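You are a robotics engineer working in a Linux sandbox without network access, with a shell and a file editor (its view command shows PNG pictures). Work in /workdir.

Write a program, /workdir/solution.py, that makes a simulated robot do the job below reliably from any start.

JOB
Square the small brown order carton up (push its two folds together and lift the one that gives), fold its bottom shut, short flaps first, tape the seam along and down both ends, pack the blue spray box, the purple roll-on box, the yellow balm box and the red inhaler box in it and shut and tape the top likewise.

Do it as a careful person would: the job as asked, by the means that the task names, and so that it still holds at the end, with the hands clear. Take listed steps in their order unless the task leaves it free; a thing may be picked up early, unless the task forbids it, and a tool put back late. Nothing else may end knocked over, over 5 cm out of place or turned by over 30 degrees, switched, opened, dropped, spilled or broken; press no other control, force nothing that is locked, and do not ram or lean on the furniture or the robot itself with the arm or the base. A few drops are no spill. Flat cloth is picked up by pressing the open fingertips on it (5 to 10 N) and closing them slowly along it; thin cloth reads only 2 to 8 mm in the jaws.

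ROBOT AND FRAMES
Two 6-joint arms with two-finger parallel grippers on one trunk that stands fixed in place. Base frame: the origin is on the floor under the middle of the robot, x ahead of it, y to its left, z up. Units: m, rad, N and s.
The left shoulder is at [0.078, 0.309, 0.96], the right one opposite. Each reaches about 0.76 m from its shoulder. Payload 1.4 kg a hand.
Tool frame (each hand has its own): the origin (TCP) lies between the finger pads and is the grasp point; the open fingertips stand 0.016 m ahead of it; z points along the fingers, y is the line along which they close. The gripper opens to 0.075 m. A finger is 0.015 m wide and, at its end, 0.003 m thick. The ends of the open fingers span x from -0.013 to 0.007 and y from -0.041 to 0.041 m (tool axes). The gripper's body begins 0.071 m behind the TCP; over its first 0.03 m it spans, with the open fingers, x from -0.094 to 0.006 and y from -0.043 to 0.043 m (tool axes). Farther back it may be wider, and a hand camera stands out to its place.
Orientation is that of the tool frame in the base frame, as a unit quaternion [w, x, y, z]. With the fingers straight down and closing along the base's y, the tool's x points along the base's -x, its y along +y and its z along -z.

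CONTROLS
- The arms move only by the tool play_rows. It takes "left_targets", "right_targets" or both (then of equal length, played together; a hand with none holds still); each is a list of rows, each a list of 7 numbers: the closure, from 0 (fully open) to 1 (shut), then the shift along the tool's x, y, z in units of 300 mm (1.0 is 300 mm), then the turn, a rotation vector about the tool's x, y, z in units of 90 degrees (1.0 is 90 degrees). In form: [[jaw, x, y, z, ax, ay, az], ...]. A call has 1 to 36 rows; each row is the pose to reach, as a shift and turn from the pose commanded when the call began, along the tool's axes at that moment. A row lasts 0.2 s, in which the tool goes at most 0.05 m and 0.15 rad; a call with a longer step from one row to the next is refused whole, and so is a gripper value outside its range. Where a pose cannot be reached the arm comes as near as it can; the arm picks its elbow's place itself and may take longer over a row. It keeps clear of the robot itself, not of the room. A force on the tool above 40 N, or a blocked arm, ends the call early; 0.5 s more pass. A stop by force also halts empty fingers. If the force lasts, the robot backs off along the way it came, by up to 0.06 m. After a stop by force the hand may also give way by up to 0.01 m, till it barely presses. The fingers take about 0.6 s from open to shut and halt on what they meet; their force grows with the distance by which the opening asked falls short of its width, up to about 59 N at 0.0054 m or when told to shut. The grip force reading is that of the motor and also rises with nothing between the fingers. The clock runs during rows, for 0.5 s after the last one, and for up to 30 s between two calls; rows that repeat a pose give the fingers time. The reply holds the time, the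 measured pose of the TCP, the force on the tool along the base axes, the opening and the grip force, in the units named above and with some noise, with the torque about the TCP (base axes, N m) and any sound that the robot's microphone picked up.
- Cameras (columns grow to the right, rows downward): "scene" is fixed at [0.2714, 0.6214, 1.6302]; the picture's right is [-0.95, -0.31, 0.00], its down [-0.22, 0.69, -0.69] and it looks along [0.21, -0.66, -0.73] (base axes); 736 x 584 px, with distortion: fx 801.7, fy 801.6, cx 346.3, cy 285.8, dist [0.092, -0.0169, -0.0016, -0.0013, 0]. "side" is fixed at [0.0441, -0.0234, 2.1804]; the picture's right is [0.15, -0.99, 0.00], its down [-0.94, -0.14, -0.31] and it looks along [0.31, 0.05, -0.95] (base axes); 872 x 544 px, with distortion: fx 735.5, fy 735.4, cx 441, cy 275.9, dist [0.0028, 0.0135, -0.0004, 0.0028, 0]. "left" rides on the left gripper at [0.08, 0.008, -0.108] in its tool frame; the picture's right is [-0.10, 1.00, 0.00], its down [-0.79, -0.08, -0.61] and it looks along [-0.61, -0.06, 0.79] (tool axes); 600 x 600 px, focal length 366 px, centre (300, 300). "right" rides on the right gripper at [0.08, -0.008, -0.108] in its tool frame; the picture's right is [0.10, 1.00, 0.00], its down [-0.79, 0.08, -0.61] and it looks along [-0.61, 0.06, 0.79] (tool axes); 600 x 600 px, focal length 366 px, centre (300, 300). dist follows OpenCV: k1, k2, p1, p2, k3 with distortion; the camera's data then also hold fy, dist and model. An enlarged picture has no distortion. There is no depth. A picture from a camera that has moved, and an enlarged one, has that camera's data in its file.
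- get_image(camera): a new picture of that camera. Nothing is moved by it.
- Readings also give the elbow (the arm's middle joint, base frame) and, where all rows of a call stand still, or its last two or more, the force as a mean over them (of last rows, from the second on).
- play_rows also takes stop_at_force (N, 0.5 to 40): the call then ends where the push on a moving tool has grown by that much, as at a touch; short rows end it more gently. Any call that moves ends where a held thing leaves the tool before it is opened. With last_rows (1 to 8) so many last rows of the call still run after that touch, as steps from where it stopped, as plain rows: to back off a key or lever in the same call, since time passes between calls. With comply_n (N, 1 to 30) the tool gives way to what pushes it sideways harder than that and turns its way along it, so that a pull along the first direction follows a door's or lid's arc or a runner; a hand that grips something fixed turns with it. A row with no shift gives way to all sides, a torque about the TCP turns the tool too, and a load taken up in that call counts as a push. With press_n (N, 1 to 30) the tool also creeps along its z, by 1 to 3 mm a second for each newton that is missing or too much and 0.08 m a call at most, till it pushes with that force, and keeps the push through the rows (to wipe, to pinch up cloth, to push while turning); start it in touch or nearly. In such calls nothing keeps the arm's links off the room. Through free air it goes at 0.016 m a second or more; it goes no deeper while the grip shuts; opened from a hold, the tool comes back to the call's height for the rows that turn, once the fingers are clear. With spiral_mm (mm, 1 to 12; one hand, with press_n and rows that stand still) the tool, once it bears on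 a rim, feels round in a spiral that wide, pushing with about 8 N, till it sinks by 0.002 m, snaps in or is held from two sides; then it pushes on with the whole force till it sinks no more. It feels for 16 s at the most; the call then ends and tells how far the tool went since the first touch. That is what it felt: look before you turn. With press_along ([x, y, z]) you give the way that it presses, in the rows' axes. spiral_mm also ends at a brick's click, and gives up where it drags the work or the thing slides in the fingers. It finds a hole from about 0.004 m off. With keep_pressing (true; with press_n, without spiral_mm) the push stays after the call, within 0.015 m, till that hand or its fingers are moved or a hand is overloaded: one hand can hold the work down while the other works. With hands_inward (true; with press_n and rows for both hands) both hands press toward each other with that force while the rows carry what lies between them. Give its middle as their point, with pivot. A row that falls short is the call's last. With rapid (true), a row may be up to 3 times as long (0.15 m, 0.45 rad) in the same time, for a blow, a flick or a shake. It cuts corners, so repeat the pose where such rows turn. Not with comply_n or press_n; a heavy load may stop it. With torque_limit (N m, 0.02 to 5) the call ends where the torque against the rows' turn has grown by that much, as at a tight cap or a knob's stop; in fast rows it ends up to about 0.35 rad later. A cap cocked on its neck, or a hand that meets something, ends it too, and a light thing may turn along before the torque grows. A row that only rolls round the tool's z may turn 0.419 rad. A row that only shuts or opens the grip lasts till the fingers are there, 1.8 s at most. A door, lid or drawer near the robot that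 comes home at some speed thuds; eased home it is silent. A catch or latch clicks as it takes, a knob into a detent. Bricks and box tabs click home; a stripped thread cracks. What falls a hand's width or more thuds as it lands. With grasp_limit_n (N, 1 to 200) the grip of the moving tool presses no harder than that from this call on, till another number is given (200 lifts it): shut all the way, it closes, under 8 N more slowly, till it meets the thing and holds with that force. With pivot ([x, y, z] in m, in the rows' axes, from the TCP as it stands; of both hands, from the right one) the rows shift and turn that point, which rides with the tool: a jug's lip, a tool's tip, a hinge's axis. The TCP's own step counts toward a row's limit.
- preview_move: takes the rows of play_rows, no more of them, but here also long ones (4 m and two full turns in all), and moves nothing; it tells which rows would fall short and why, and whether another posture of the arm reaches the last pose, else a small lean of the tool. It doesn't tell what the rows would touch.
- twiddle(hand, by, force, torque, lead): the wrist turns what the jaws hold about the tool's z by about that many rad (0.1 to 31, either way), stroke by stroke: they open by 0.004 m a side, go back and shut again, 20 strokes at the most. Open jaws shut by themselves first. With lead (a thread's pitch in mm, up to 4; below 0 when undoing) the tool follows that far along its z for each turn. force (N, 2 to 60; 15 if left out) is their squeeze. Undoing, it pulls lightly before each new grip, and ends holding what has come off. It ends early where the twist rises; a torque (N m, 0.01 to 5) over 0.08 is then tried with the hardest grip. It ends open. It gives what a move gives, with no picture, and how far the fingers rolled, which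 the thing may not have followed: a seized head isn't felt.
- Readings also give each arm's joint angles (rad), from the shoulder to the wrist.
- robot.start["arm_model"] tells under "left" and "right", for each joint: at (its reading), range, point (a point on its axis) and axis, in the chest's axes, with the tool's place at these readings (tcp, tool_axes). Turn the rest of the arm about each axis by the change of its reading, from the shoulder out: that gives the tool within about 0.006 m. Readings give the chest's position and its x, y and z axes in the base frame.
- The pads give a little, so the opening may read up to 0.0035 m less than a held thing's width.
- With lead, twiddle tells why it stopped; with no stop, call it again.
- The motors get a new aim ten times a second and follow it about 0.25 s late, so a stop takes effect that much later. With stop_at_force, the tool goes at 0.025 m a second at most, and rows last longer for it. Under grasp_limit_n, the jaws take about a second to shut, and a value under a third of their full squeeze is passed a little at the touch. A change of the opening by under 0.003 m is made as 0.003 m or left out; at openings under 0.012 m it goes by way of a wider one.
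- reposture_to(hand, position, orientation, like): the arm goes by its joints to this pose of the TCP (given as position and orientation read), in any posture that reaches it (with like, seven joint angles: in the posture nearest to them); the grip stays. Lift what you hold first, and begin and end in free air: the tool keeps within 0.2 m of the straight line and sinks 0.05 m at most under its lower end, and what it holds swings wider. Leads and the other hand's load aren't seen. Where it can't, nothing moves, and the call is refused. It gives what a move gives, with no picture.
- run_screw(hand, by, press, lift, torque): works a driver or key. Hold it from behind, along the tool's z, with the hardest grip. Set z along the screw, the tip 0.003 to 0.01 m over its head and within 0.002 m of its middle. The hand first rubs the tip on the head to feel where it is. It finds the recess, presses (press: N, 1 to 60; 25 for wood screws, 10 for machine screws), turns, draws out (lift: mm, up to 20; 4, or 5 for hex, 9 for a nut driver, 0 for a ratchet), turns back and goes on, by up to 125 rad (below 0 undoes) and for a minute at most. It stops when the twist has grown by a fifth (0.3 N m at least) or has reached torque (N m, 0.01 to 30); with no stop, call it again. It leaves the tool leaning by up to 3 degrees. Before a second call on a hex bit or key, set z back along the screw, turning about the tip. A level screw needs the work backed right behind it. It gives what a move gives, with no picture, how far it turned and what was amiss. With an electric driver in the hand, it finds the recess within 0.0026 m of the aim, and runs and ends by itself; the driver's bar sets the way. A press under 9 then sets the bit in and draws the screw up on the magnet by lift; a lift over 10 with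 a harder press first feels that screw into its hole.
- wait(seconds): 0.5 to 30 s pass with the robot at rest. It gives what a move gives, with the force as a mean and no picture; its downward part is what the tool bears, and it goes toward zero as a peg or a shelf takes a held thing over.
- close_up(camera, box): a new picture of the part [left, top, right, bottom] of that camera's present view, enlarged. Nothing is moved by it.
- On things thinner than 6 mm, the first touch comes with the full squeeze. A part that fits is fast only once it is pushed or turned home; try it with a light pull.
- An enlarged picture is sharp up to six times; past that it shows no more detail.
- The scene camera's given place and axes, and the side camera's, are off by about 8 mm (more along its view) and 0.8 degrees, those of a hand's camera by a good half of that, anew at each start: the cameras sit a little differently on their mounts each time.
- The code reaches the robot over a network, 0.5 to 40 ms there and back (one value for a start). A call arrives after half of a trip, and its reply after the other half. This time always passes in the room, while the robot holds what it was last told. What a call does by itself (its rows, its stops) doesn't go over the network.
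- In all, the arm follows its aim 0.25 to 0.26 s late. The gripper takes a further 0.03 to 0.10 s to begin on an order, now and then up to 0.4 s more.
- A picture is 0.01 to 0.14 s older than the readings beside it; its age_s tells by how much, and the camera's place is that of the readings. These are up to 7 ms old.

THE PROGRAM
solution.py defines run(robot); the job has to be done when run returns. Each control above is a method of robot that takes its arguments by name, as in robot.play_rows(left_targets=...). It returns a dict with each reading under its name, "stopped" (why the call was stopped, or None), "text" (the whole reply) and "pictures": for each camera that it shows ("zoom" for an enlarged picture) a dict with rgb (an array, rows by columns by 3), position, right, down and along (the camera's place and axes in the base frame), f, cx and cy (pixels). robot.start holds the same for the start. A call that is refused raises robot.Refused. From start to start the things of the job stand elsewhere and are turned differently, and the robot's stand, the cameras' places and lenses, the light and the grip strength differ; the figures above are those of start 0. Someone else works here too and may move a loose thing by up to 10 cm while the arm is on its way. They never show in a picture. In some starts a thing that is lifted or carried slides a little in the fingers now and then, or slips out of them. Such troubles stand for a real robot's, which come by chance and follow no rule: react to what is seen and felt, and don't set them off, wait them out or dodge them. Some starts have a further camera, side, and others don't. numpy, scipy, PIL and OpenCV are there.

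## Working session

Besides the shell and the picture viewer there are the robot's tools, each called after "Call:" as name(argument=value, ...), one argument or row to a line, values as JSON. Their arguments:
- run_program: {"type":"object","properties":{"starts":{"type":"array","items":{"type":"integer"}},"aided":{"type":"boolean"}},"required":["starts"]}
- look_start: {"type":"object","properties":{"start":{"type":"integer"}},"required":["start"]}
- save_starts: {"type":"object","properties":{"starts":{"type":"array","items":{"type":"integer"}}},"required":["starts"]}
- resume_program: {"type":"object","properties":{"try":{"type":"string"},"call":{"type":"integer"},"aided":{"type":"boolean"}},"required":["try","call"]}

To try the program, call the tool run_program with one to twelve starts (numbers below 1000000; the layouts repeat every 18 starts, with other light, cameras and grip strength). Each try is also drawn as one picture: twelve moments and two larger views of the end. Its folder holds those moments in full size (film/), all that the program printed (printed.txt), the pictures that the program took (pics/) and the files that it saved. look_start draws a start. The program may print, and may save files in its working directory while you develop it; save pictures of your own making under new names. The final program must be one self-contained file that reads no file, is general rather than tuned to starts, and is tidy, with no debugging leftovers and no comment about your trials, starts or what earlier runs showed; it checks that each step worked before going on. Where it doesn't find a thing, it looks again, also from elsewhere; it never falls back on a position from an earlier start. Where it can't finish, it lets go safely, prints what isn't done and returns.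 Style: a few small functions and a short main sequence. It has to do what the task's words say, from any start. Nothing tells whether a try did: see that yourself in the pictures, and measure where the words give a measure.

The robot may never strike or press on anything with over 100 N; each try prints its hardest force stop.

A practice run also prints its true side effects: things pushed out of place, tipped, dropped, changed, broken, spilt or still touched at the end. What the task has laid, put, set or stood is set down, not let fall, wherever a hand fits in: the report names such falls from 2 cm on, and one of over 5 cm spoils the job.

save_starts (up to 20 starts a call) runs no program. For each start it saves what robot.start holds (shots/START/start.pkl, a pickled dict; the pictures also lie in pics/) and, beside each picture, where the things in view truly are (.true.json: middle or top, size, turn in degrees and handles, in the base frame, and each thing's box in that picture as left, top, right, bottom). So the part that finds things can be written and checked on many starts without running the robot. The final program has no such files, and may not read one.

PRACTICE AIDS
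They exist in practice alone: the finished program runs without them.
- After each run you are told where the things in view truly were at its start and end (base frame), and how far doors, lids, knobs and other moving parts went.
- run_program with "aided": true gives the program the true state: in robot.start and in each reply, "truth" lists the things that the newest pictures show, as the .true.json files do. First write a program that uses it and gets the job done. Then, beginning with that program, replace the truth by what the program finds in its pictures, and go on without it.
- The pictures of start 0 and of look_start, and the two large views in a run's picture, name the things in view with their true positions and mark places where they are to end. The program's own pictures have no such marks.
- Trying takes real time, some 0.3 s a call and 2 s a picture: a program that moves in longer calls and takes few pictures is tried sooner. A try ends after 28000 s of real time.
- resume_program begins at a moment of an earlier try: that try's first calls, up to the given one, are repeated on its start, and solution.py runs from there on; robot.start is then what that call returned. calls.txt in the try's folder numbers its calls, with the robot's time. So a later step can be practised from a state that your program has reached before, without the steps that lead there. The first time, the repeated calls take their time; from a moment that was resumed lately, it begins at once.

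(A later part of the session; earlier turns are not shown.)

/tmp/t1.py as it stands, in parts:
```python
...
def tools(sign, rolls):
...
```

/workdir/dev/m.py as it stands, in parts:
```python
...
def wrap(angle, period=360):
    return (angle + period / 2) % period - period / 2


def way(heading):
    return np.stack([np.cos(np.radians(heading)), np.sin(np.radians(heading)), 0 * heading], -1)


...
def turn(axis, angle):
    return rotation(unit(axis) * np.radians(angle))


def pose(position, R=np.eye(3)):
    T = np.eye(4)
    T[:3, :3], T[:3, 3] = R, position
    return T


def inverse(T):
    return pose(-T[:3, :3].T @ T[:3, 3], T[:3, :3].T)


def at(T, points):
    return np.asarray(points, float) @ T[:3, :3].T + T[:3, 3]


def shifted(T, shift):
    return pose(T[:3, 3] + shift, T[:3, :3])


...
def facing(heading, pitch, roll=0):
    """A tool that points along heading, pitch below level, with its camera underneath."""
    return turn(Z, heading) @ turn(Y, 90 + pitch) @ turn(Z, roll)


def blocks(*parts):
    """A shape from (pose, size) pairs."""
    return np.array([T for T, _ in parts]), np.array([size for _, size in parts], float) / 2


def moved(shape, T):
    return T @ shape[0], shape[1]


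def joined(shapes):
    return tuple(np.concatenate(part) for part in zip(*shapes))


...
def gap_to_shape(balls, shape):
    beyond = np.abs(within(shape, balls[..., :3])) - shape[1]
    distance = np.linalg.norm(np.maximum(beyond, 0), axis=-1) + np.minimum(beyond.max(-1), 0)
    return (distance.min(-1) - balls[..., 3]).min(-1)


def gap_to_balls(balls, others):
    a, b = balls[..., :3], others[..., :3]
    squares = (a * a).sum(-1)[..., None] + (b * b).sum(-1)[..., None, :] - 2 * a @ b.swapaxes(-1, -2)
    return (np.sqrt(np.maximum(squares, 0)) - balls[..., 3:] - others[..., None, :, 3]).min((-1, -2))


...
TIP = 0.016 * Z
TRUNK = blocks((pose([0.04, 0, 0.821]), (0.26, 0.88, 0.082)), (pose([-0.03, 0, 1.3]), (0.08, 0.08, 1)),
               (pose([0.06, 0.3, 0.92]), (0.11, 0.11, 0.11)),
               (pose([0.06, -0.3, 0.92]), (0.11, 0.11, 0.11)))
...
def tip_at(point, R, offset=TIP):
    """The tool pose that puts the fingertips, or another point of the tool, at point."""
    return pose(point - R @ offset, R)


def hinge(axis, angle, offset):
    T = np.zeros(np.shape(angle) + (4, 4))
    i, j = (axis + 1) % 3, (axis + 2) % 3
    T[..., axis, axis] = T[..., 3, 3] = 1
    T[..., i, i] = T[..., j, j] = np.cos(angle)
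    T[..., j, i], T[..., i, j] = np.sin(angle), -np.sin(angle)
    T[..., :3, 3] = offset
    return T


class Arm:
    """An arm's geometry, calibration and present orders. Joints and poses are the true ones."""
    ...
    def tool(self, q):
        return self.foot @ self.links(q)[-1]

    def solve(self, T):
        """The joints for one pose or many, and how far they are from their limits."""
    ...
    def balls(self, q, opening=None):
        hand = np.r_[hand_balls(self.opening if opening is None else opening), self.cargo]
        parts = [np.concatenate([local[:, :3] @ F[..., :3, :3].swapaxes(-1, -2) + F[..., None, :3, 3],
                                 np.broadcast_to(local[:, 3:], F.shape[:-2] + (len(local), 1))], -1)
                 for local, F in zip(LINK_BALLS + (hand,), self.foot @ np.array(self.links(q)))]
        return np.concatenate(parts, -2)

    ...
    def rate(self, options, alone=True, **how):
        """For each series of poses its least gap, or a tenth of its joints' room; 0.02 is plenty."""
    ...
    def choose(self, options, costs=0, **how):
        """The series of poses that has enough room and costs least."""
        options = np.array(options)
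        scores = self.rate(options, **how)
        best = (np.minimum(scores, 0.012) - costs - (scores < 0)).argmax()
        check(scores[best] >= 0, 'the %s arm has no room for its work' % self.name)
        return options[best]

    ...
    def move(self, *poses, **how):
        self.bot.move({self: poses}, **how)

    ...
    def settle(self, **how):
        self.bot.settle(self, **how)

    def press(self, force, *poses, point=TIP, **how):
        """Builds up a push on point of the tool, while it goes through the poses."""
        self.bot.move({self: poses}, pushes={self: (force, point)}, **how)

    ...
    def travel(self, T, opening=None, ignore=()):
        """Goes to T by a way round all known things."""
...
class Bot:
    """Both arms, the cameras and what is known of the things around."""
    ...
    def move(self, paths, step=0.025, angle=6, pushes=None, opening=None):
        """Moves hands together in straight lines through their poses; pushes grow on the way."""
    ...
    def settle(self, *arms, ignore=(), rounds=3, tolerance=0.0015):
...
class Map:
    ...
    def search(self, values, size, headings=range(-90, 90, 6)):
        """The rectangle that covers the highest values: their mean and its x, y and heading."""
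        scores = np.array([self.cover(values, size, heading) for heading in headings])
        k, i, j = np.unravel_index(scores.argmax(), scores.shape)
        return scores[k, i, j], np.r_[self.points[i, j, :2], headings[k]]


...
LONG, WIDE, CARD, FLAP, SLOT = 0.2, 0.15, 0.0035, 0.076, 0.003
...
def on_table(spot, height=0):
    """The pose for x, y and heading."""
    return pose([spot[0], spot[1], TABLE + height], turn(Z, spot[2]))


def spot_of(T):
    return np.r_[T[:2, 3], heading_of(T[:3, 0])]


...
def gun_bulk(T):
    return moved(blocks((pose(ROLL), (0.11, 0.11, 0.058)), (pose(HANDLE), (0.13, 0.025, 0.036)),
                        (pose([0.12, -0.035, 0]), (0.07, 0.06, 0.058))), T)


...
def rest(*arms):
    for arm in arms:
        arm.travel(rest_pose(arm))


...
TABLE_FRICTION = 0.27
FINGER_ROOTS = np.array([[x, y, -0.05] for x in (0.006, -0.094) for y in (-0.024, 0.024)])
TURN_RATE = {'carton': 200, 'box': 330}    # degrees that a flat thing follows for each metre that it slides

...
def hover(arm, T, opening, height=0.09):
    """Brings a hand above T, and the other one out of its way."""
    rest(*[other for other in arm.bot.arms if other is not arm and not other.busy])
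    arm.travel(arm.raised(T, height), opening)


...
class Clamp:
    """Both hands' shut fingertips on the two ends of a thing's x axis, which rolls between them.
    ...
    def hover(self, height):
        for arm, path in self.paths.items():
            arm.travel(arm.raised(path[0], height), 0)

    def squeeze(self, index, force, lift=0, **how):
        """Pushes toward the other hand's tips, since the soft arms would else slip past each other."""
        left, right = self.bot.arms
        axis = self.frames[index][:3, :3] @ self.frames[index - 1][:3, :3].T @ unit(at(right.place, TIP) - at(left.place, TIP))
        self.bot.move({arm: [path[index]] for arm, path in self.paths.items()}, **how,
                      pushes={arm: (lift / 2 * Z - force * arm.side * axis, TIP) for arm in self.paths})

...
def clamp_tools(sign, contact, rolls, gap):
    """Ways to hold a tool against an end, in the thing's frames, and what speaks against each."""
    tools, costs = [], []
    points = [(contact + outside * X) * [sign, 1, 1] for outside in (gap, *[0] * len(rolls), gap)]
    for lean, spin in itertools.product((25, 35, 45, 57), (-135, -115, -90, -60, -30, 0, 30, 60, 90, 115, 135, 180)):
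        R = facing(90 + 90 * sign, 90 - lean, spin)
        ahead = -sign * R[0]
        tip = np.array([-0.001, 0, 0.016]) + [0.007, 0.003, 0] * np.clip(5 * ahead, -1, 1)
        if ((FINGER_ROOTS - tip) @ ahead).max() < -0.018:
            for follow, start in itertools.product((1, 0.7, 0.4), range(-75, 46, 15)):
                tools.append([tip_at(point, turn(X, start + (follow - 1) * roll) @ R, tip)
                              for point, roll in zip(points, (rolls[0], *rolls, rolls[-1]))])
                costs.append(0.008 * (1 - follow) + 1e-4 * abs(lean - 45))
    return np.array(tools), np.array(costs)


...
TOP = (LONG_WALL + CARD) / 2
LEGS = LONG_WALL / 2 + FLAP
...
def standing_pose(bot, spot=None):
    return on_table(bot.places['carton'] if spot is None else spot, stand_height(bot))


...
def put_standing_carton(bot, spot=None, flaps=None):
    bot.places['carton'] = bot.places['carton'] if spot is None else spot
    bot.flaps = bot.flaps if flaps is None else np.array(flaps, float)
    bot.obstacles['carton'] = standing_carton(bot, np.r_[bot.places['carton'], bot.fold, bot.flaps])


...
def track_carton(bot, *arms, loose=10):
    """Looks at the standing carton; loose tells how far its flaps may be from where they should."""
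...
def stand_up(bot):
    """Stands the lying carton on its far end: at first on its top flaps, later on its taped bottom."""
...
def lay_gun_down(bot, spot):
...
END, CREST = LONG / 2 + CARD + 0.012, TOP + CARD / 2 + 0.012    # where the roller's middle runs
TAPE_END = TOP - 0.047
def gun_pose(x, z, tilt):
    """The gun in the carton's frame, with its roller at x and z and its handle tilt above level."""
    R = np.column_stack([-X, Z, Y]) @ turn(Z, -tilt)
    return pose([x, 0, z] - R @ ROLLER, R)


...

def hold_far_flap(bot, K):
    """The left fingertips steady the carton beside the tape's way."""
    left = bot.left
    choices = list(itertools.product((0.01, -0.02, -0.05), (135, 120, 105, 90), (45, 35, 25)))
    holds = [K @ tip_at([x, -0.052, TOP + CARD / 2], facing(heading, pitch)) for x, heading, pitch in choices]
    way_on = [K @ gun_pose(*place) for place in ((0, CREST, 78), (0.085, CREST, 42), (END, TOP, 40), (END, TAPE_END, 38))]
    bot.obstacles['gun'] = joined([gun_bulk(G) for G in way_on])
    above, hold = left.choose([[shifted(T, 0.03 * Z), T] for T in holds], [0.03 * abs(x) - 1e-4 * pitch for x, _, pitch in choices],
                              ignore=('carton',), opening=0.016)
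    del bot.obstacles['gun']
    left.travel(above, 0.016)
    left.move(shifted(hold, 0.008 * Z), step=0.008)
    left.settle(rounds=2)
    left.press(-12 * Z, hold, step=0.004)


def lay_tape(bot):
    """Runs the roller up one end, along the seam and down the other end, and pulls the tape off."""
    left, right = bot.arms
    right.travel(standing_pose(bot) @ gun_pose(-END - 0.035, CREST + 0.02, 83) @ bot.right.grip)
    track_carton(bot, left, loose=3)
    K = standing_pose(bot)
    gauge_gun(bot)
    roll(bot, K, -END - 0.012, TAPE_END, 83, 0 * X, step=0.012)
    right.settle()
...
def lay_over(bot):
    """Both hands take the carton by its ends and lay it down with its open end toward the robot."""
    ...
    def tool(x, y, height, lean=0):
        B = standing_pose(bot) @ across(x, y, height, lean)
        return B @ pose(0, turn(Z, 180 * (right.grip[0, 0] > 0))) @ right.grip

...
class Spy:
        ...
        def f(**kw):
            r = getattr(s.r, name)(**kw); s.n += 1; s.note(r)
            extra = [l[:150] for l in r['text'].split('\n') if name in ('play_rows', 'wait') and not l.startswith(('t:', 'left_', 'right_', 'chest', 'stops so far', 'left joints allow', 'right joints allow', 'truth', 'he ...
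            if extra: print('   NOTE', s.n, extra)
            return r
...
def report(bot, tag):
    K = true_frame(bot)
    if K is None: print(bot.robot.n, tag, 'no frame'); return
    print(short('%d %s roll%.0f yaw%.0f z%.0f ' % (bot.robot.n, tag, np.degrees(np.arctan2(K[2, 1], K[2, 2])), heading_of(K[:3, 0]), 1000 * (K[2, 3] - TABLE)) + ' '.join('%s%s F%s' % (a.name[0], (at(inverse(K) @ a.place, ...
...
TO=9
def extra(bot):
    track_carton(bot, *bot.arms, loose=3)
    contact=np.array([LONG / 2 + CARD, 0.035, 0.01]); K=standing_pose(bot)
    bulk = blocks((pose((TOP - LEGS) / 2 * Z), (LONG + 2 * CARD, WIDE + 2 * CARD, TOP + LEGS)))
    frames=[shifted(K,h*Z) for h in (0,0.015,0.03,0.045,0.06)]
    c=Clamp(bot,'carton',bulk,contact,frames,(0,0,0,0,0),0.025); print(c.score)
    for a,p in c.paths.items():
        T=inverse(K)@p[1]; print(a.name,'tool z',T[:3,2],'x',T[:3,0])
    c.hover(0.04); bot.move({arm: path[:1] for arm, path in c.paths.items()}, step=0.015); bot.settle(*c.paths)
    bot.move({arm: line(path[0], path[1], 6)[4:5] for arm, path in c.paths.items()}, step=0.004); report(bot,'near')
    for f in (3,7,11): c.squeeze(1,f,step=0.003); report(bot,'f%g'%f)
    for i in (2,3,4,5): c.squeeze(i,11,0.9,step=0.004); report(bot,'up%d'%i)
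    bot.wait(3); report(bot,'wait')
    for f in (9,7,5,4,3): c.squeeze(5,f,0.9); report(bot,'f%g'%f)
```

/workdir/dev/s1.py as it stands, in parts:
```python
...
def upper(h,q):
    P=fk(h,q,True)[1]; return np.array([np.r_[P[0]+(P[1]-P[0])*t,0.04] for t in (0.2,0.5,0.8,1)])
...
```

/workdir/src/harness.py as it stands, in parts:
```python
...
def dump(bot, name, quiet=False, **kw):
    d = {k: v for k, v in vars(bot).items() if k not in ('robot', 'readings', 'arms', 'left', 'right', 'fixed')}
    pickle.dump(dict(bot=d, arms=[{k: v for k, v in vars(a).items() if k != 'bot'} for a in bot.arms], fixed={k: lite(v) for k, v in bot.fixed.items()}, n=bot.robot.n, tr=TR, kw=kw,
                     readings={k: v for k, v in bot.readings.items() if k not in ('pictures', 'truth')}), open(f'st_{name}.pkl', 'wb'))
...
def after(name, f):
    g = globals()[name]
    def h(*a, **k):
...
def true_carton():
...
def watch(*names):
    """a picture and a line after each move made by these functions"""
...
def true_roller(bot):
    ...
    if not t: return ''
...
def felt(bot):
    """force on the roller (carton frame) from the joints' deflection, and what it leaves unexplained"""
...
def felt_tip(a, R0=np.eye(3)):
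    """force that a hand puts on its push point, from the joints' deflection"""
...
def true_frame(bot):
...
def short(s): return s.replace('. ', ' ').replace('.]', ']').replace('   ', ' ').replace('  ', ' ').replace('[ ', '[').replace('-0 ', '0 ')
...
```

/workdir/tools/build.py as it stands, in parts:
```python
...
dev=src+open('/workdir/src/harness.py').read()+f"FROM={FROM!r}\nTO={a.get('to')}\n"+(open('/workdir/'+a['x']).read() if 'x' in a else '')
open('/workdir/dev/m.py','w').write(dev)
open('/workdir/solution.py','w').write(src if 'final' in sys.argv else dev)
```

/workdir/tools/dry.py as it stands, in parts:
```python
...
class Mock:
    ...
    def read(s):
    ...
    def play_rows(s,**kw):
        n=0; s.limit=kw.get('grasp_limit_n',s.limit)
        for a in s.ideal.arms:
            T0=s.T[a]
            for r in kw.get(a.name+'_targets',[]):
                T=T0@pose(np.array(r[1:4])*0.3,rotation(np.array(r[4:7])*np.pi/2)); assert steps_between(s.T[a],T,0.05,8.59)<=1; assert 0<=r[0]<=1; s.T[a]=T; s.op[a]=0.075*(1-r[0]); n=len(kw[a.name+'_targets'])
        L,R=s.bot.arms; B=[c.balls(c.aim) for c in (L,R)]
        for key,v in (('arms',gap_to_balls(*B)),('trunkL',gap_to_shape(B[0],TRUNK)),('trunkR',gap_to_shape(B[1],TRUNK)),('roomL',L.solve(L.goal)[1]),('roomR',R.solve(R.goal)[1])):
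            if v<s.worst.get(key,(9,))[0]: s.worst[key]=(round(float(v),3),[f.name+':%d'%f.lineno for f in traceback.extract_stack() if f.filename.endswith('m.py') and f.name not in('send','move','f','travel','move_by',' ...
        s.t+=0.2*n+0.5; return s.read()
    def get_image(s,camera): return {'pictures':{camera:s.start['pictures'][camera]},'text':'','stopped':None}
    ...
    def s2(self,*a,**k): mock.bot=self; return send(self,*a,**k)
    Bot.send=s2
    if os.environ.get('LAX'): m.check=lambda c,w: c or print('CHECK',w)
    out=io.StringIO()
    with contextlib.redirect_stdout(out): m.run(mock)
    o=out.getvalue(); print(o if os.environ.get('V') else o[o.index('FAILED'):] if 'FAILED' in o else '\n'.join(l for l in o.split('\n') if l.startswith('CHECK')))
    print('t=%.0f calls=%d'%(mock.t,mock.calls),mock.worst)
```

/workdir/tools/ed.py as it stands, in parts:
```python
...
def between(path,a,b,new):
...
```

Call:
resume_program(
  try="086_start9",
  call=645,
  aided=true,
)

```text
start 9: the program ran to its end; ended at 927 s after 38 calls; force stops 0; side effects: none; picture: runs/089_start9/film.png
truly, at the start (base frame, m): small brown order carton middle [0.42, -0.299, 0.742], turned -81.0 degrees; blue spray box middle [0.293, 0.153, 0.757], turned 174.0 degrees; small brown order carton inside top [0.374, -0.307, 0.818], turned -81.0 degrees; purple roll-on box middle [0.425, 0.077, 0.757], turned 27.0 degrees; yellow balm box middle [0.375, -0.021, 0.781], turned 0.0 degrees; red inhaler box middle [0.44, -0.103, 0.757], turned 162.0 degrees; small brown order carton left bottom flap middle [0.33, -0.289, 0.748], turned to 0.0 degrees (shut 90.0, open 0.0); small brown order carton front bottom flap middle [0.33, -0.314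, 0.742], turned to 0.0 degrees (shut 90.0, open 0.0); small brown order carton left wall middle [0.416, -0.275, 0.748], turned to 2.0 degrees (shut 90.0, open 0.0); small brown order carton left top flap middle [0.502, -0.261, 0.748], turned to 0.0 degrees (shut 90.0, open 0.0); small brown order carton back bottom flap middle [0.354, -0.462, 0.751], turned to 0.0 degrees (shut 90.0, open 0.0); small brown order carton front top flap middle [0.51, -0.285, 0.742], turned to 0.0 degrees (shut 90.0, open 0.0); brown gift tray middle [0.5, 0.35, 0.755], turned -90.0 degrees; small brown order carton back wall middle [0.444, -0.447, 0.751], turned to 178.0 degrees (shut 90.0, open 0.0); small brown order carton right bottom flap middle [0.362, -0.486, 0.744], turned to -0.0 degrees (shut 90.0, open 0.0); small brown order carton right wall middle [0.448, -0.472, 0.744], turned to 2.0 degrees (shut 90.0, open 0.0)
truly, at the end (base frame, m): small brown order carton middle [0.394, -0.238, 0.895], turned -47.0 degrees; blue spray box middle [0.64, -0.341, 0.781], turned 0.0 degrees; purple roll-on box middle [0.64, -0.414, 0.781], turned 1.0 degrees; yellow balm box middle [0.645, -0.55, 0.781], turned 0.0 degrees; red inhaler box middle [0.642, -0.48, 0.781], turned 1.0 degrees; small brown order carton right wall middle [0.462, -0.312, 0.818], turned to 91.1 degrees (shut 90.0, open 0.0); small brown order carton left wall middle [0.323, -0.163, 0.819], turned to 91.1 degrees (shut 90.0, open 0.0); small brown order carton right bottom flap middle [0.472, -0.25, 0.819], turned to 89.9 degrees (shut 90.0, open 0.0); small brown order carton front bottom flap middle [0.433, -0.202, 0.857], turned to 90.2 degrees (shut 90.0, open 0.0); small brown order carton front top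 flap middle [0.327, -0.3, 0.895], turned to 0.8 degrees (shut 90.0, open 0.0); small brown order carton left top flap middle [0.259, -0.222, 0.819], turned to 0.0 degrees (shut 90.0, open 0.0); small brown order carton right top flap middle [0.398, -0.371, 0.819], turned to 0.0 degrees (shut 90.0, open 0.0); small brown order carton left bottom flap middle [0.386, -0.157, 0.818], turned to 89.9 degrees (shut 90.0, open 0.0); small brown order carton back bottom flap middle [0.431, -0.2, 0.78], turned to 90.1 degrees (shut 90.0, open 0.0); small brown order carton back wall middle [0.392, -0.236, 0.742], turned to 88.9 degrees (shut 90.0, open 0.0); small brown order carton back top flap middle [0.325, -0.298, 0.742], turned to 1.0 degrees (shut 90.0, open 0.0)
truly, parts that move: small brown order carton left bottom flap turns from 90 (shut) to 0 (open) degrees: 0 at the start, 0 to 90 on the way, 89.9 at the end; small brown order carton front bottom flap turns from 90 (shut) to 0 (open) degrees: 0 at the start, 0 to 90.3 on the way, 90.2 at the end; small brown order carton left wall turns from 90 (shut) to 0 (open) degrees: 2 at the start, 2 to 91.1 on the way, 91.1 at the end; small brown order carton left top flap turns from 90 (shut) to 0 (open) degrees: 0 at the start, 0 to 0 on the way, 0 at the end; small brown order carton back bottom flap turns from 90 (shut) to 0 (open) degrees: 0 at the start, 0 to 90.3 on the way, 90.1 at the end; small brown order carton front top flap turns from 90 (shut) to 0 (open) degrees: 0 at the start, 0 to 0.8 on the way, 0.8 at the end; small brown order carton back wall turns from 90 (shut) to 0 (open) degrees: 178 at the start, 88.9 to 178 on the way, 88.9 at the end; small brown order carton right bottom flap turns from 90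 (shut) to 0 (open) degrees: -0 at the start, -0 to 90 on the way, 89.9 at the end
  649 carton [  0.408  -0.205 137.493] fold 91 [88. 95. 88. 89.] err [-3.  0.  0.]  90 bbf90 fbf90 lbf90 lw91 rbf90 rw91 q 0.67 [64, 0, 56, 100]
-1
left tool z [-0.707 -0.354 -0.612] x [ 0.     0.866 -0.5  ]
right tool z [ 0.423 -0.785 -0.453] x [0.906 0.366 0.211]
657 near roll0 yaw138 z129 l[110 35 13] F[-0.8 -0.1 -1.4] r[-109 36 3] F[-0.2 -0.1 0.5]
659 f3 roll0 yaw138 z129 l[104 34 14] F[-3.2 0.1 -0.6] r[-106 34 5] F[2.8 0.5 0.7]
661 f7 roll0 yaw138 z129 l[104 34 15] F[-7.2 0.1 -0.7] r[-105 33 4] F[6.9 1.1 1.4]
663 f11 roll0 yaw138 z129 l[103 33 14] F[-10.7 0.2 -0.5] r[-104 32 5] F[10.7 1.7 1.6]
665 up2 roll1 yaw137 z130 l[103 32 15] F[-8.6 -0.1 1.4] r[-105 29 23] F[9.6 0.6 0.9]
667 up3 roll11 yaw139 z145 l[103 33 16] F[-8.5 0 2.1] r[-105 32 19] F[10.5 1 0.3]
669 up4 roll15 yaw137 z152 l[103 32 16] F[-7.8 -0.3 2.1] r[-105 33 24] F[10.4 1.3 1 ]
671 up5 roll48 yaw138 z153 l[104 37 18] F[-8.2 0 2.2] r[-105 40 21] F[10.7 1.2 0.7]
673 wait roll48 yaw139 z155 l[103 37 18] F[-8.4 0 2 ] r[-105 41 21] F[10.6 1 0.5]
675 f9 roll48 yaw138 z155 l[103 37 18] F[-6.7 -0.1 1.4] r[-106 42 24] F[8.4 0.9 0.7]
677 f7 roll48 yaw138 z154 l[103 37 17] F[-4.9 0 1.7] r[-105 45 25] F[6.1 0.6 0.3]
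679 f5 roll55 yaw138 z148 l[104 39 19] F[-3.3 0.1 1.7] r[-106 52 26] F[4.3 0.2 0 ]
681 f4 roll94 yaw133 z85 l[110 115 -37] F[-2 -0.2 1.5] r[-94 116 -15] F[2.1 0 -0.4]
683 f3 roll90 yaw133 z79 l[102 132 -11] F[0.8 -0.3 1.6] r[-89 126 12] F[-0.4 0.3 -0.3]
```

```bash
cd /workdir && cat > x/b.py <<'E'
def extra(bot):
    contact=np.array([LONG / 2 + CARD, 0.04, -0.005])
    bulk = blocks((pose((TOP - LEGS) / 2 * Z), (LONG + 2 * CARD, WIDE + 2 * CARD, TOP + LEGS)))
    def path(arm,K,lean,spin):
        sign=-arm.side; R = facing(90 + 90 * sign, 90 - lean, spin); ahead = -sign * R[0]
        tip = np.array([-0.001, 0, 0.016]) + [0.007, 0.003, 0] * np.clip(5 * ahead, -1, 1)
        o=np.array([[K@tip_at((contact+[out,0,up])*[sign,1,1],turn(X,start)@R,tip) for out,up in ((0.015,0),(0,0),(0,0.012),(0.015,0))] for start in range(-120,61,10)])
        s=arm.rate(o,ignore=('carton',),opening=0,touch=moved(bulk,K)); k=s.argmax(); print(arm.name,lean,spin,'start',k*10-120,'%.3f'%s[k],end='; ')
        return o[k] if s[k]>0.002 else None
    for lo,ro in (((25,180),(35,90)),((45,180),(35,135)),((60,0),(35,-135)),((45,-135),(30,-90)),((35,-90),(35,180))):
        track_carton(bot, *bot.arms, loose=3); K=standing_pose(bot)
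        c=Clamp.__new__(Clamp); c.bot=bot; c.frames=np.array([K]*4); c.paths={bot.left:path(bot.left,K,*lo),bot.right:path(bot.right,K,*ro)}; print()
        if any(p is None for p in c.paths.values()): continue
        c.hover(0.03); bot.move({arm: path[:1] for arm, path in c.paths.items()}, step=0.015); bot.settle(*c.paths)
        c.squeeze(1,8,step=0.003); report(bot,'f8')
        c.squeeze(2,8,0.5,step=0.004); report(bot,'up')
        c.squeeze(1,8,0,step=0.004); report(bot,'down')
        c.squeeze(1,0); bot.move({arm: [path[-1]] for arm, path in c.paths.items()}, step=0.015)
E
python3 tools/build.py from=086_start9:9 to=9 x=x/b.py && python3 - <<'E'
import re
s=open('/workdir/dev/m.py').read()
open('/workdir/dev/m.py','w').write(s.replace("def extra(bot):\n","def extra(bot):\n    put_standing_carton(bot,np.array([0.408,-0.205,137.5]))\n"))
E
V=1 python3 tools/dry.py 9 2>&1 | tail -34 | cut -c1-200 | grep -v "no frame" | grep -v "carton \["
```

```text
resume 086_start9 call 645
left 25 180 start 60 -0.028; right 35 90 start -50 -0.005; 
left 45 180 start 60 -0.003; right 35 135 start -50 -0.016; 
left 60 0 start -60 -0.003; right 35 -135 start -40 -0.004; 
left 45 -135 start -70 -0.006; right 30 -90 start -70 0.008; 
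left 35 -90 start -20 0.011; right 35 180 start -50 -0.016; 

t=0 calls=0 {}
```

```bash
cd /workdir && cat > x/b.py <<'E'
def extra(bot):
    bulk = blocks((pose((TOP - LEGS) / 2 * Z), (LONG + 2 * CARD, WIDE + 2 * CARD, TOP + LEGS)))
    for n,(arm,pitch,spin) in enumerate(((bot.left,25,0),(bot.left,45,0),(bot.left,65,0),(bot.left,45,90),(bot.left,30,90),(bot.left,40,50),(bot.left,30,-50),(bot.right,80,0),(bot.right,45,0),(bot.right,45,-90))):
        rest(*[a for a in bot.arms if a is not arm]); K=true_frame(bot)
        if K is None: K=standing_pose(bot)
        if K[1,0]<0: K=K@pose(0,turn(Z,180))
        K=on_table(spot_of(K),LEGS); put_standing_carton(bot,spot_of(K)); d=0.015*(1 if n%2==0 else -1)
        opts=[]
        for y in (0.05,-0.05):
          for x in (0,0.06):
            for h in range(0,360,15):
                R=facing(h,pitch,spin); tip=np.array([-0.001, 0, 0.016]) + [0.007, 0.003, 0] * np.clip(-5*R[2], -1, 1)
                opts.append([K@tip_at(np.array([x+dx,y,TOP+CARD/2+up]),R,tip) for dx,up in ((0,0.02),(0,0),(d,0),(d,0.02))])
        try: P=arm.choose(opts,ignore=('carton',),opening=0,touch=moved(bulk,K))
        except Trouble: print(pitch,spin,'none'); continue
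        arm.travel(P[0],0); arm.settle(); arm.press(-6*Z,P[1],step=0.003); A=true_frame(bot); a=at(arm.place,TIP)
        arm.press(-6*Z+np.sign(d)*1.8*K[:3,0]); arm.move(P[2],step=0.004); B=true_frame(bot); b=at(arm.place,TIP)
        if A is not None and B is not None: print(arm.name,pitch,spin,'tip moved',((b-a)@K[:3,:3]*1000).round(0),'slip',((at(inverse(B),b)-at(inverse(A),a))*1000).round(0),'F',felt_tip(arm,K[:3,:3]))
        arm.press(0*Z); arm.move(P[3])
E
python3 tools/build.py from=086_start9:9 to=9 x=x/b.py && V=1 python3 tools/dry.py 9 2>&1 | tail -14 | cut -c1-200
```

```text
resume 086_start9 call 645

t=117 calls=70 {'arms': (0.031, ['extra:2498']), 'trunkL': (0.033, ['extra:2496']), 'trunkR': (0.049, ['extra:2495']), 'roomL': (0.129, ['extra:2495']), 'roomR': (0.122, ['extra:2498'])}
```

Call:
resume_program(
  try="086_start9",
  call=645,
  aided=true,
)

```text
start 9: the program ran to its end; ended at 1018 s after 114 calls; force stops 0; side effects: none; picture: runs/090_start9/film.png
truly, at the start (base frame, m): small brown order carton middle [0.42, -0.299, 0.742], turned -81.0 degrees; blue spray box middle [0.293, 0.153, 0.757], turned 174.0 degrees; small brown order carton inside top [0.374, -0.307, 0.818], turned -81.0 degrees; purple roll-on box middle [0.425, 0.077, 0.757], turned 27.0 degrees; yellow balm box middle [0.375, -0.021, 0.781], turned 0.0 degrees; red inhaler box middle [0.44, -0.103, 0.757], turned 162.0 degrees; small brown order carton left bottom flap middle [0.33, -0.289, 0.748], turned to 0.0 degrees (shut 90.0, open 0.0); small brown order carton front bottom flap middle [0.33, -0.314, 0.742], turned to 0.0 degrees (shut 90.0, open 0.0); small brown order carton left wall middle [0.416, -0.275, 0.748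], turned to 2.0 degrees (shut 90.0, open 0.0); small brown order carton left top flap middle [0.502, -0.261, 0.748], turned to 0.0 degrees (shut 90.0, open 0.0); small brown order carton back bottom flap middle [0.354, -0.462, 0.751], turned to 0.0 degrees (shut 90.0, open 0.0); small brown order carton front top flap middle [0.51, -0.285, 0.742], turned to 0.0 degrees (shut 90.0, open 0.0); brown gift tray middle [0.5, 0.35, 0.755], turned -90.0 degrees; small brown order carton back wall middle [0.444, -0.447, 0.751], turned to 178.0 degrees (shut 90.0, open 0.0); small brown order carton right bottom flap middle [0.362, -0.486, 0.744], turned to -0.0 degrees (shut 90.0, open 0.0); small brown order carton right wall middle [0.448, -0.472, 0.744], turned to 2.0 degrees (shut 90.0, open 0.0)
truly, at the end (base frame, m): small brown order carton middle [0.386, -0.316, 0.869], turned -31.0 degrees; blue spray box middle [0.64, -0.341, 0.781], turned 0.0 degrees; small brown order carton inside top [0.426, -0.251, 0.916], turned -31.0 degrees; purple roll-on box middle [0.64, -0.414, 0.781], turned 1.0 degrees; yellow balm box middle [0.645, -0.55, 0.781], turned 0.0 degrees; red inhaler box middle [0.642, -0.48, 0.781], turned 1.0 degrees; small brown order carton front bottom flap middle [0.406, -0.284, 0.922], turned to 90.1 degrees (shut 90.0, open 0.0); small brown order carton left bottom flap middle [0.37, -0.216, 0.918], turned to 89.8 degrees (shut 90.0, open 0.0); small brown order carton back bottom flap middle [0.443, -0.216, 0.922], turned to 89.9 degrees (shut 90.0, open 0.0); small brown order carton right bottom flap middle [0.478, -0.283, 0.918], turned to 89.8 degrees (shut 90.0, open 0.0); small brown order carton left wall middle [0.337, -0.197,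 0.869], turned to 91.1 degrees (shut 90.0, open 0.0); small brown order carton back wall middle [0.463, -0.183, 0.869], turned to 88.9 degrees (shut 90.0, open 0.0); small brown order carton right wall middle [0.512, -0.302, 0.869], turned to 91.1 degrees (shut 90.0, open 0.0); small brown order carton front top flap middle [0.386, -0.315, 0.778], turned to 1.5 degrees (shut 90.0, open 0.0); small brown order carton left top flap middle [0.337, -0.197, 0.782], turned to 0.0 degrees (shut 90.0, open 0.0); small brown order carton right top flap middle [0.511, -0.302, 0.782], turned to 1.4 degrees (shut 90.0, open 0.0)
truly, parts that move: small brown order carton left bottom flap turns from 90 (shut) to 0 (open) degrees: 0 at the start, 0 to 90 on the way, 89.8 at the end; small brown order carton front bottom flap turns from 90 (shut) to 0 (open) degrees: 0 at the start, 0 to 90.3 on the way, 90.1 at the end; small brown order carton left wall turns from 90 (shut) to 0 (open) degrees: 2 at the start, 2 to 91.1 on the way, 91.1 at the end; small brown order carton left top flap turns from 90 (shut) to 0 (open) degrees: 0 at the start, 0 to 0 on the way, 0 at the end; small brown order carton back bottom flap turns from 90 (shut) to 0 (open) degrees: 0 at the start, 0 to 90.3 on the way, 89.9 at the end; small brown order carton front top flap turns from 90 (shut) to 0 (open) degrees: 0 at the start, 0 to 4.9 on the way, 1.5 at the end; small brown order carton back wall turns from 90 (shut) to 0 (open) degrees: 178 at the start, 88.9 to 178 on the way, 88.9 at the end; small brown order carton right bottom flap turns from 90 (shut) to 0 (open) degrees: -0 at the start, -0 to 90 on the way, 89.8 at the end
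left 25 0 tip moved [15.  3. -1.] slip [15.  3. -1.] F [ 1.  -0.2 -5. ]
left 45 0 tip moved [-19.   2.   2.] slip [-2. -2.  2.] F [-2.1 -0.  -5.8]
65 0 none
left 45 90 tip moved [-16.   6.  -0.] slip [-2. -3. -0.] F [-1.8 -0.8 -6.2]
left 30 90 tip moved [13.  0.  1.] slip [ 1.  2. -0.] F [ 1.9 -0.4 -6.6]
left 40 50 tip moved [-18.  -1.   0.] slip [-18.  -2.   0.] F [-0.5 -0.5 -4.7]
left 30 -50 tip moved [10. -3. -0.] slip [ 8.  1. -0.] F [ 2.   0.  -6.1]
right 80 0 tip moved [-14.   1.  -0.] slip [-2. -1. -0.] F [-2.3 -0.6 -4.7]
right 45 0 tip moved [12.  1. -0.] slip [ 2. -1. -0.] F [ 1.8 -0.1 -3.4]
right 45 -90 tip moved [-16.   1.  -0.] slip [-0. -0. -0.] F [-2.2  0.2 -5.3]
```

```bash
cd /workdir
python3 - <<'E'
import sys; sys.path.insert(0,'tools'); from ed import *
sub(p2,'''def hinge(axis''','''def meeting_point(inward):
    """The point of the shut fingertips that meets a surface, given the way into it in the tool's axes."""
    return np.array([-0.001, 0, 0.016]) + [0.007, 0.003, 0] * np.clip(5 * inward, -1, 1)


def grips(inward):
    """Whether the fingers' ends meet that surface; their edges and backs would slide on it."""
    roots = np.array([[x, y, -0.05] for x in (0.006, -0.094) for y in (-0.024, 0.024)]) - meeting_point(inward)
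    return (roots @ inward).max() < -0.018 and 0.9 * inward[0] + 0.45 * abs(inward[1]) - inward[2] < -0.15


def hinge(axis''')
sub(p5,"FINGER_ROOTS = np.array([[x, y, -0.05] for x in (0.006, -0.094) for y in (-0.024, 0.024)])\n","")
between(p5,"    for lean, spin in itertools.product((25, 35","    return np.array(tools)",'''    for lean, spin in itertools.product((35, 45, 57), (-135, -110, -90, -60, -30, 0, 30, 60, 90, 110, 135, 180)):
        R = facing(90 + 90 * sign, 90 - lean, spin)
        if grips(-sign * R[0]):
            tip = meeting_point(-sign * R[0])
            for follow, start in itertools.product((1, 0.7, 0.4), range(-75, 46, 15)):
                tools.append([tip_at(point, turn(X, start + (follow - 1) * roll) @ R, tip)
                              for point, roll in zip(points, (rolls[0], *rolls, rolls[-1]))])
                costs.append(0.008 * (1 - follow) + 1e-4 * abs(lean - 45))
''')
import re
for p in (p5,p8,pp):
    print(p,[l.strip() for l in open(p) if re.search(r'(?<![\w_])grips\b',l)])
E
python3 - <<'E'
s=open('/workdir/tools/dry.py').read()
a=s.index("        L,R=s.bot.arms; B="); b=s.index("        s.t+=0.2*n+0.5")
s=s[:a]+s[b:]
s=s.replace("    Bot.send=s2\n","""    Bot.send=s2
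    order=Arm.order; SKIP=('send','move','f','travel','move_by','press','run','settle','set_jaws','attempt','<listcomp>','<dictcomp>','h','g','push_flaps','o2','rest','squeeze')
    def o2(self,q):
        B=self.balls(q); other=self.bot.left if self.side>0 else self.bot.right; n=len(B)-len(self.cargo); big=B[:n][B[:n,3]>0.009]; ob=self.bot.obstacles; h=self.name[0].upper()
        vs=[('arms',gap_to_balls(B,other.balls(other.aim))),('trunk'+h,gap_to_shape(B,TRUNK)),('room'+h,self.solve(self.tool(q))[1]/4)]
        vs+=[(k+h,gap_to_shape(np.r_[big,B[n:]] if k!='table' else big,ob[k])) for k in ob if k not in('carton','unknown')]
        for key,v in vs:
            if v<0.006:
                st=[f for f in traceback.extract_stack() if f.filename.endswith('m.py') and f.name not in SKIP][-1]; key=(key,st.name+'^'*self.bot.upright)
                if v<mock.worst.get(key,(9,))[0]: mock.worst[key]=(float(v),st.lineno)
        return order(self,q)
    Arm.order=o2
""")
s=s.replace("print('t=%.0f calls=%d'%(mock.t,mock.calls),mock.worst)","print('t=%.0f calls=%d'%(mock.t,mock.calls),' '.join('%s/%s:%d=%.0f'%(*k,v[1],v[0]*1000) for k,v in sorted(mock.worst.items(),key=lambda kv:kv[1])))")
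open('/workdir/tools/dry.py','w').write(s)
E
cat tools/dryall.sh
```

```text
/workdir/src/p5_boxes.py ['grips = np.array([tip_at(point, facing(swing, 90 - lean)) for point, swing, lean in choices])', "scores = arm.rate(tops @ grips[:, None], ignore=(name, 'table'), opening=0.07,", 'return grips[best] if scores[best] > 0.006 else None', "grips = ((spots, slide_grip(arm, 'carton', FLAT_CARTON, spots))", 'spots, grip = next((found for found in grips if found[1] is not None), (None, None))', 'if grips(-sign * R[0]):', 'grips, found = box_grips(choices, 0.03), []', 'options = np.array([on_table(spot, lift) for spot in spots for lift in (0, 0.04)]) @ grips[:, None]', 'found.append((scores[best], grips[best], opening))']
/workdir/src/p8_tape.py ['def best_gun_grip(bot, grips, *spots):', '"""The first of the grips that serves well at all spots, if any does."""', 'options = np.array([on_table(spot, GUN_LEVEL + lift) for spot in spots for lift in (0, 0.05)]) @ np.array(grips)[:, None]', 'return next((grip for grip, score in zip(grips, scores) if score > 0.004), None)', "grips = ((goal, best_gun_grip(bot, SHIFT_GRIPS, bot.places['gun'], goal)) for goal in goals)", 'goal, grip = next((found for found in grips if found[1] is not None), (None, None))']
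/workdir/src/p8b_pack.py []
#!/bin/bash
# dry-run layouts (default all), short report
cd /workdir; L=${@:-0 1 2 3 4 5 6 7 8 9 10 11 12 13 14 15 16 17}
for n in $L; do echo $n; done | xargs -P 2 -I{} sh -c 'OMP_NUM_THREADS=1 OPENBLAS_NUM_THREADS=1 timeout 550 python3 tools/dry.py {} > /tmp/dry{}.txt 2>&1'
for n in $L; do echo "$n: $(cat /tmp/dry$n.txt | grep -v '^== state' | tr -d "'\n" | cut -c1-${W:-260})"; done
```

```bash
cd /workdir && python3 - <<'E'
import sys; sys.path.insert(0,'tools'); from ed import *
sub(p2,"def grips(inward)","def takes_hold(inward)")
sub(p5,"if grips(-sign","if takes_hold(-sign")
between(p8,"def hold_far_flap","def lay_tape",'''def hold_far_flap(bot, K):
    """The left fingertips steady the carton beside the tape's way."""
    left = bot.left
    tools = [facing(heading, pitch, spin) for heading in (150, 135, 120, 105, 90, 75)
             for pitch, spin in ((60, 0), (50, 0), (50, 60), (50, -60), (45, 90), (45, -90), (35, 90), (35, -90))]
    choices = list(itertools.product((0.01, -0.02, -0.05), [R for R in tools if takes_hold(-R[2])]))
    holds = [K @ tip_at([x, -0.052, TOP + CARD / 2], R, meeting_point(-R[2])) for x, R in choices]
    way_on = [K @ gun_pose(*place) for place in ((0, CREST, 78), (0.085, CREST, 42), (END, TOP, 40), (END, TAPE_END, 38))]
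    bot.obstacles['gun'] = joined([gun_bulk(G) for G in way_on])
    above, hold = left.choose([[shifted(T, 0.03 * Z), T] for T in holds], [0.03 * abs(x) + 0.005 * R[2, 2] for x, R in choices],
                              ignore=('carton',), opening=0)
    del bot.obstacles['gun']
    left.travel(above, 0)
    left.move(shifted(hold, 0.008 * Z), step=0.008)
    left.settle(rounds=2)
    left.press(-12 * Z, hold, step=0.004)


''')
E
python3 tools/build.py && time W=420 tools/dryall.sh
```

```text
0: t=1475 calls=602 leafletL/pick_box:1465=-1 roomL/hold_far_flap:2160=1 gunR/pick_gun:2057=6 gunR/pick_gun^:2057=6
1: t=1531 calls=630 roomL/hold_far_flap:2160=1 trunkL/hover:1313=3 trunkL/play:1324=3 purpleR/pick_box:1465=3 yellowR/pick_box^:1458=6
2: t=1583 calls=658 trunkL/slip_off^:1963=1 trunkL/press_near_flap^:1992=1 purpleR/pick_box:1465=4 gunR/pick_gun^:2057=6 gunR/pick_gun:2057=6
3: FAILED at call 672 [pack_boxes:2297, bring_box_near:2257, check:26] Trouble(there is no way to bring the blue box near)t=1225 calls=479 gunR/pick_gun:2057=6
4: FAILED at call 672 [pack_boxes:2297, bring_box_near:2257, check:26] Trouble(there is no way to bring the yellow box near)t=1226 calls=480 roomL/hold_far_flap:2160=1 gunR/pick_gun:2057=6 blueR/pick_box^:1458=6
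5: FAILED at call 654 [pack_boxes:2297, bring_box_near:2257, check:26] Trouble(there is no way to bring the blue box near)t=1212 calls=467 gunR/pick_gun:2057=6
6: FAILED at call 672 [pack_boxes:2297, bring_box_near:2257, check:26] Trouble(there is no way to bring the blue box near)t=1223 calls=478 roomL/hold_far_flap:2160=1 gunR/pick_gun:2057=6 purpleR/pick_box^:1458=6
7: t=1520 calls=619 trunkL/slip_off^:1963=1 trunkL/press_near_flap^:1992=1 gunR/pick_gun^:2057=6 gunR/pick_gun:2057=6 purpleR/pick_box:1465=6
8: t=1562 calls=643 leafletR/roll^:2142=-7 trunkL/slip_off^:1963=-4 trunkL/press_near_flap^:1992=-4 gunR/pick_gun:2057=-1 gunR/pick_gun^:2057=-1 redR/feel_table:1627=3 redR/push_folds:1648=3 trunkL/approach^:1774=4 trunkR/pick_gun:2063=6 trunkR/lay_gun_down^:2073=6 trunkR/let_go^:1485=6
9: FAILED at call 838 [tape_seam:2201, lay_gun_down:2070, travel:402, route:438] Trouble(there is no free way for an arm)t=1471 calls=601 trunkL/slip_off^:1963=-19 trunkL/press_near_flap^:1992=-12 trunkL/roll_long_flap^:1949=-4 trunkL/approach^:1774=3 redR/pick_box:1465=3
10: FAILED at call 690 [pack_boxes:2297, bring_box_near:2257, check:26] Trouble(there is no way to bring the blue box near)t=1250 calls=490 roomL/hold_far_flap:2160=1 redR/pick_box:1465=4 gunR/pick_gun:2057=6 redR/pick_box^:1458=6 yellowR/pick_box:1458=6
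11: t=1524 calls=630 trunkL/slip_off^:1963=1 trunkL/press_near_flap^:1992=1 redR/play:1324=5 gunR/pick_gun^:2057=6 gunR/pick_gun:2057=6
12: t=1471 calls=604 trunkL/slip_off^:1963=1 trunkL/press_near_flap^:1992=1 gunR/pick_gun^:2057=6 gunR/pick_gun:2057=6
13: t=1488 calls=604 roomL/hold_far_flap:2160=1 purpleR/pick_box:1465=1 roomR/carry_box:1493=3 roomR/hover:1248=4 yellowR/pick_box^:1458=6
14: FAILED at call 607 [pack_boxes:2297, bring_box_near:2257, check:26] Trouble(there is no way to bring the blue box near)t=1165 calls=437 gunR/pick_gun:2057=6
15: FAILED at call 672 [pack_boxes:2297, bring_box_near:2257, check:26] Trouble(there is no way to bring the red box near)t=1228 calls=480 roomL/hold_far_flap:2160=1 gunR/pick_gun:2057=6 blueR/pick_box^:1458=6
16: FAILED at call 552 [pack_boxes:2297, bring_box_near:2257, check:26] Trouble(there is no way to bring the blue box near)t=1086 calls=402 gunR/pick_gun:2057=6
17: FAILED at call 628 [pack_boxes:2297, bring_box_near:2257, check:26] Trouble(there is no way to bring the blue box near)t=1192 calls=450 purpleR/pick_box:1465=-1 gunR/pick_gun:2057=6
real	5m41.196s
user	10m1.269s
sys	0m32.252s
```

```bash
cd /workdir && cat > x/b.py <<'E'
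def _roll(bot,K,x,z,t,f,*a,**k):
    if x<0.09: return
    bot.robot.get_image(camera='scene'); c=true_carton()
    e='' if c is None else np.r_[((c - bot.places['carton']) * [1, 1, 0] @ turn(Z, bot.places['carton'][2]))[:2] * 1000, wrap(c[2] - bot.places['carton'][2], 180)].round(0)
    print(short('%d x%.0f z%.0f t%d'%(bot.robot.n,x*1000,(z-CREST)*1000,t)+true_roller(bot).replace(' roller','')+felt(bot).split('res')[0]+'c%s h%d'%(e,sum(h.count('rip') for h in bot.heard))))
after('roll',_roll)
_sq=Clamp.squeeze
def sq(self,i,*a,**k): _sq(self,i,*a,**k); report(self.bot,'i%d'%i)
Clamp.squeeze=sq
watch('carry_by_flap')
def extra(bot):
    lay_tape(bot); lay_gun_down(bot, bot.places['gun']); dump(bot,'9'); lay_over(bot); dump(bot,'10'); stand_up(bot); dump(bot,'11')
E
python3 tools/build.py from=086_start9:c566 x=x/b.py && V=1 python3 tools/dry.py 9 2>&1 | tail -3 | cut -c1-300
```

```text
resume 086_start9 call 566
== state fail call 571 t=10

t=10 calls=2 
```

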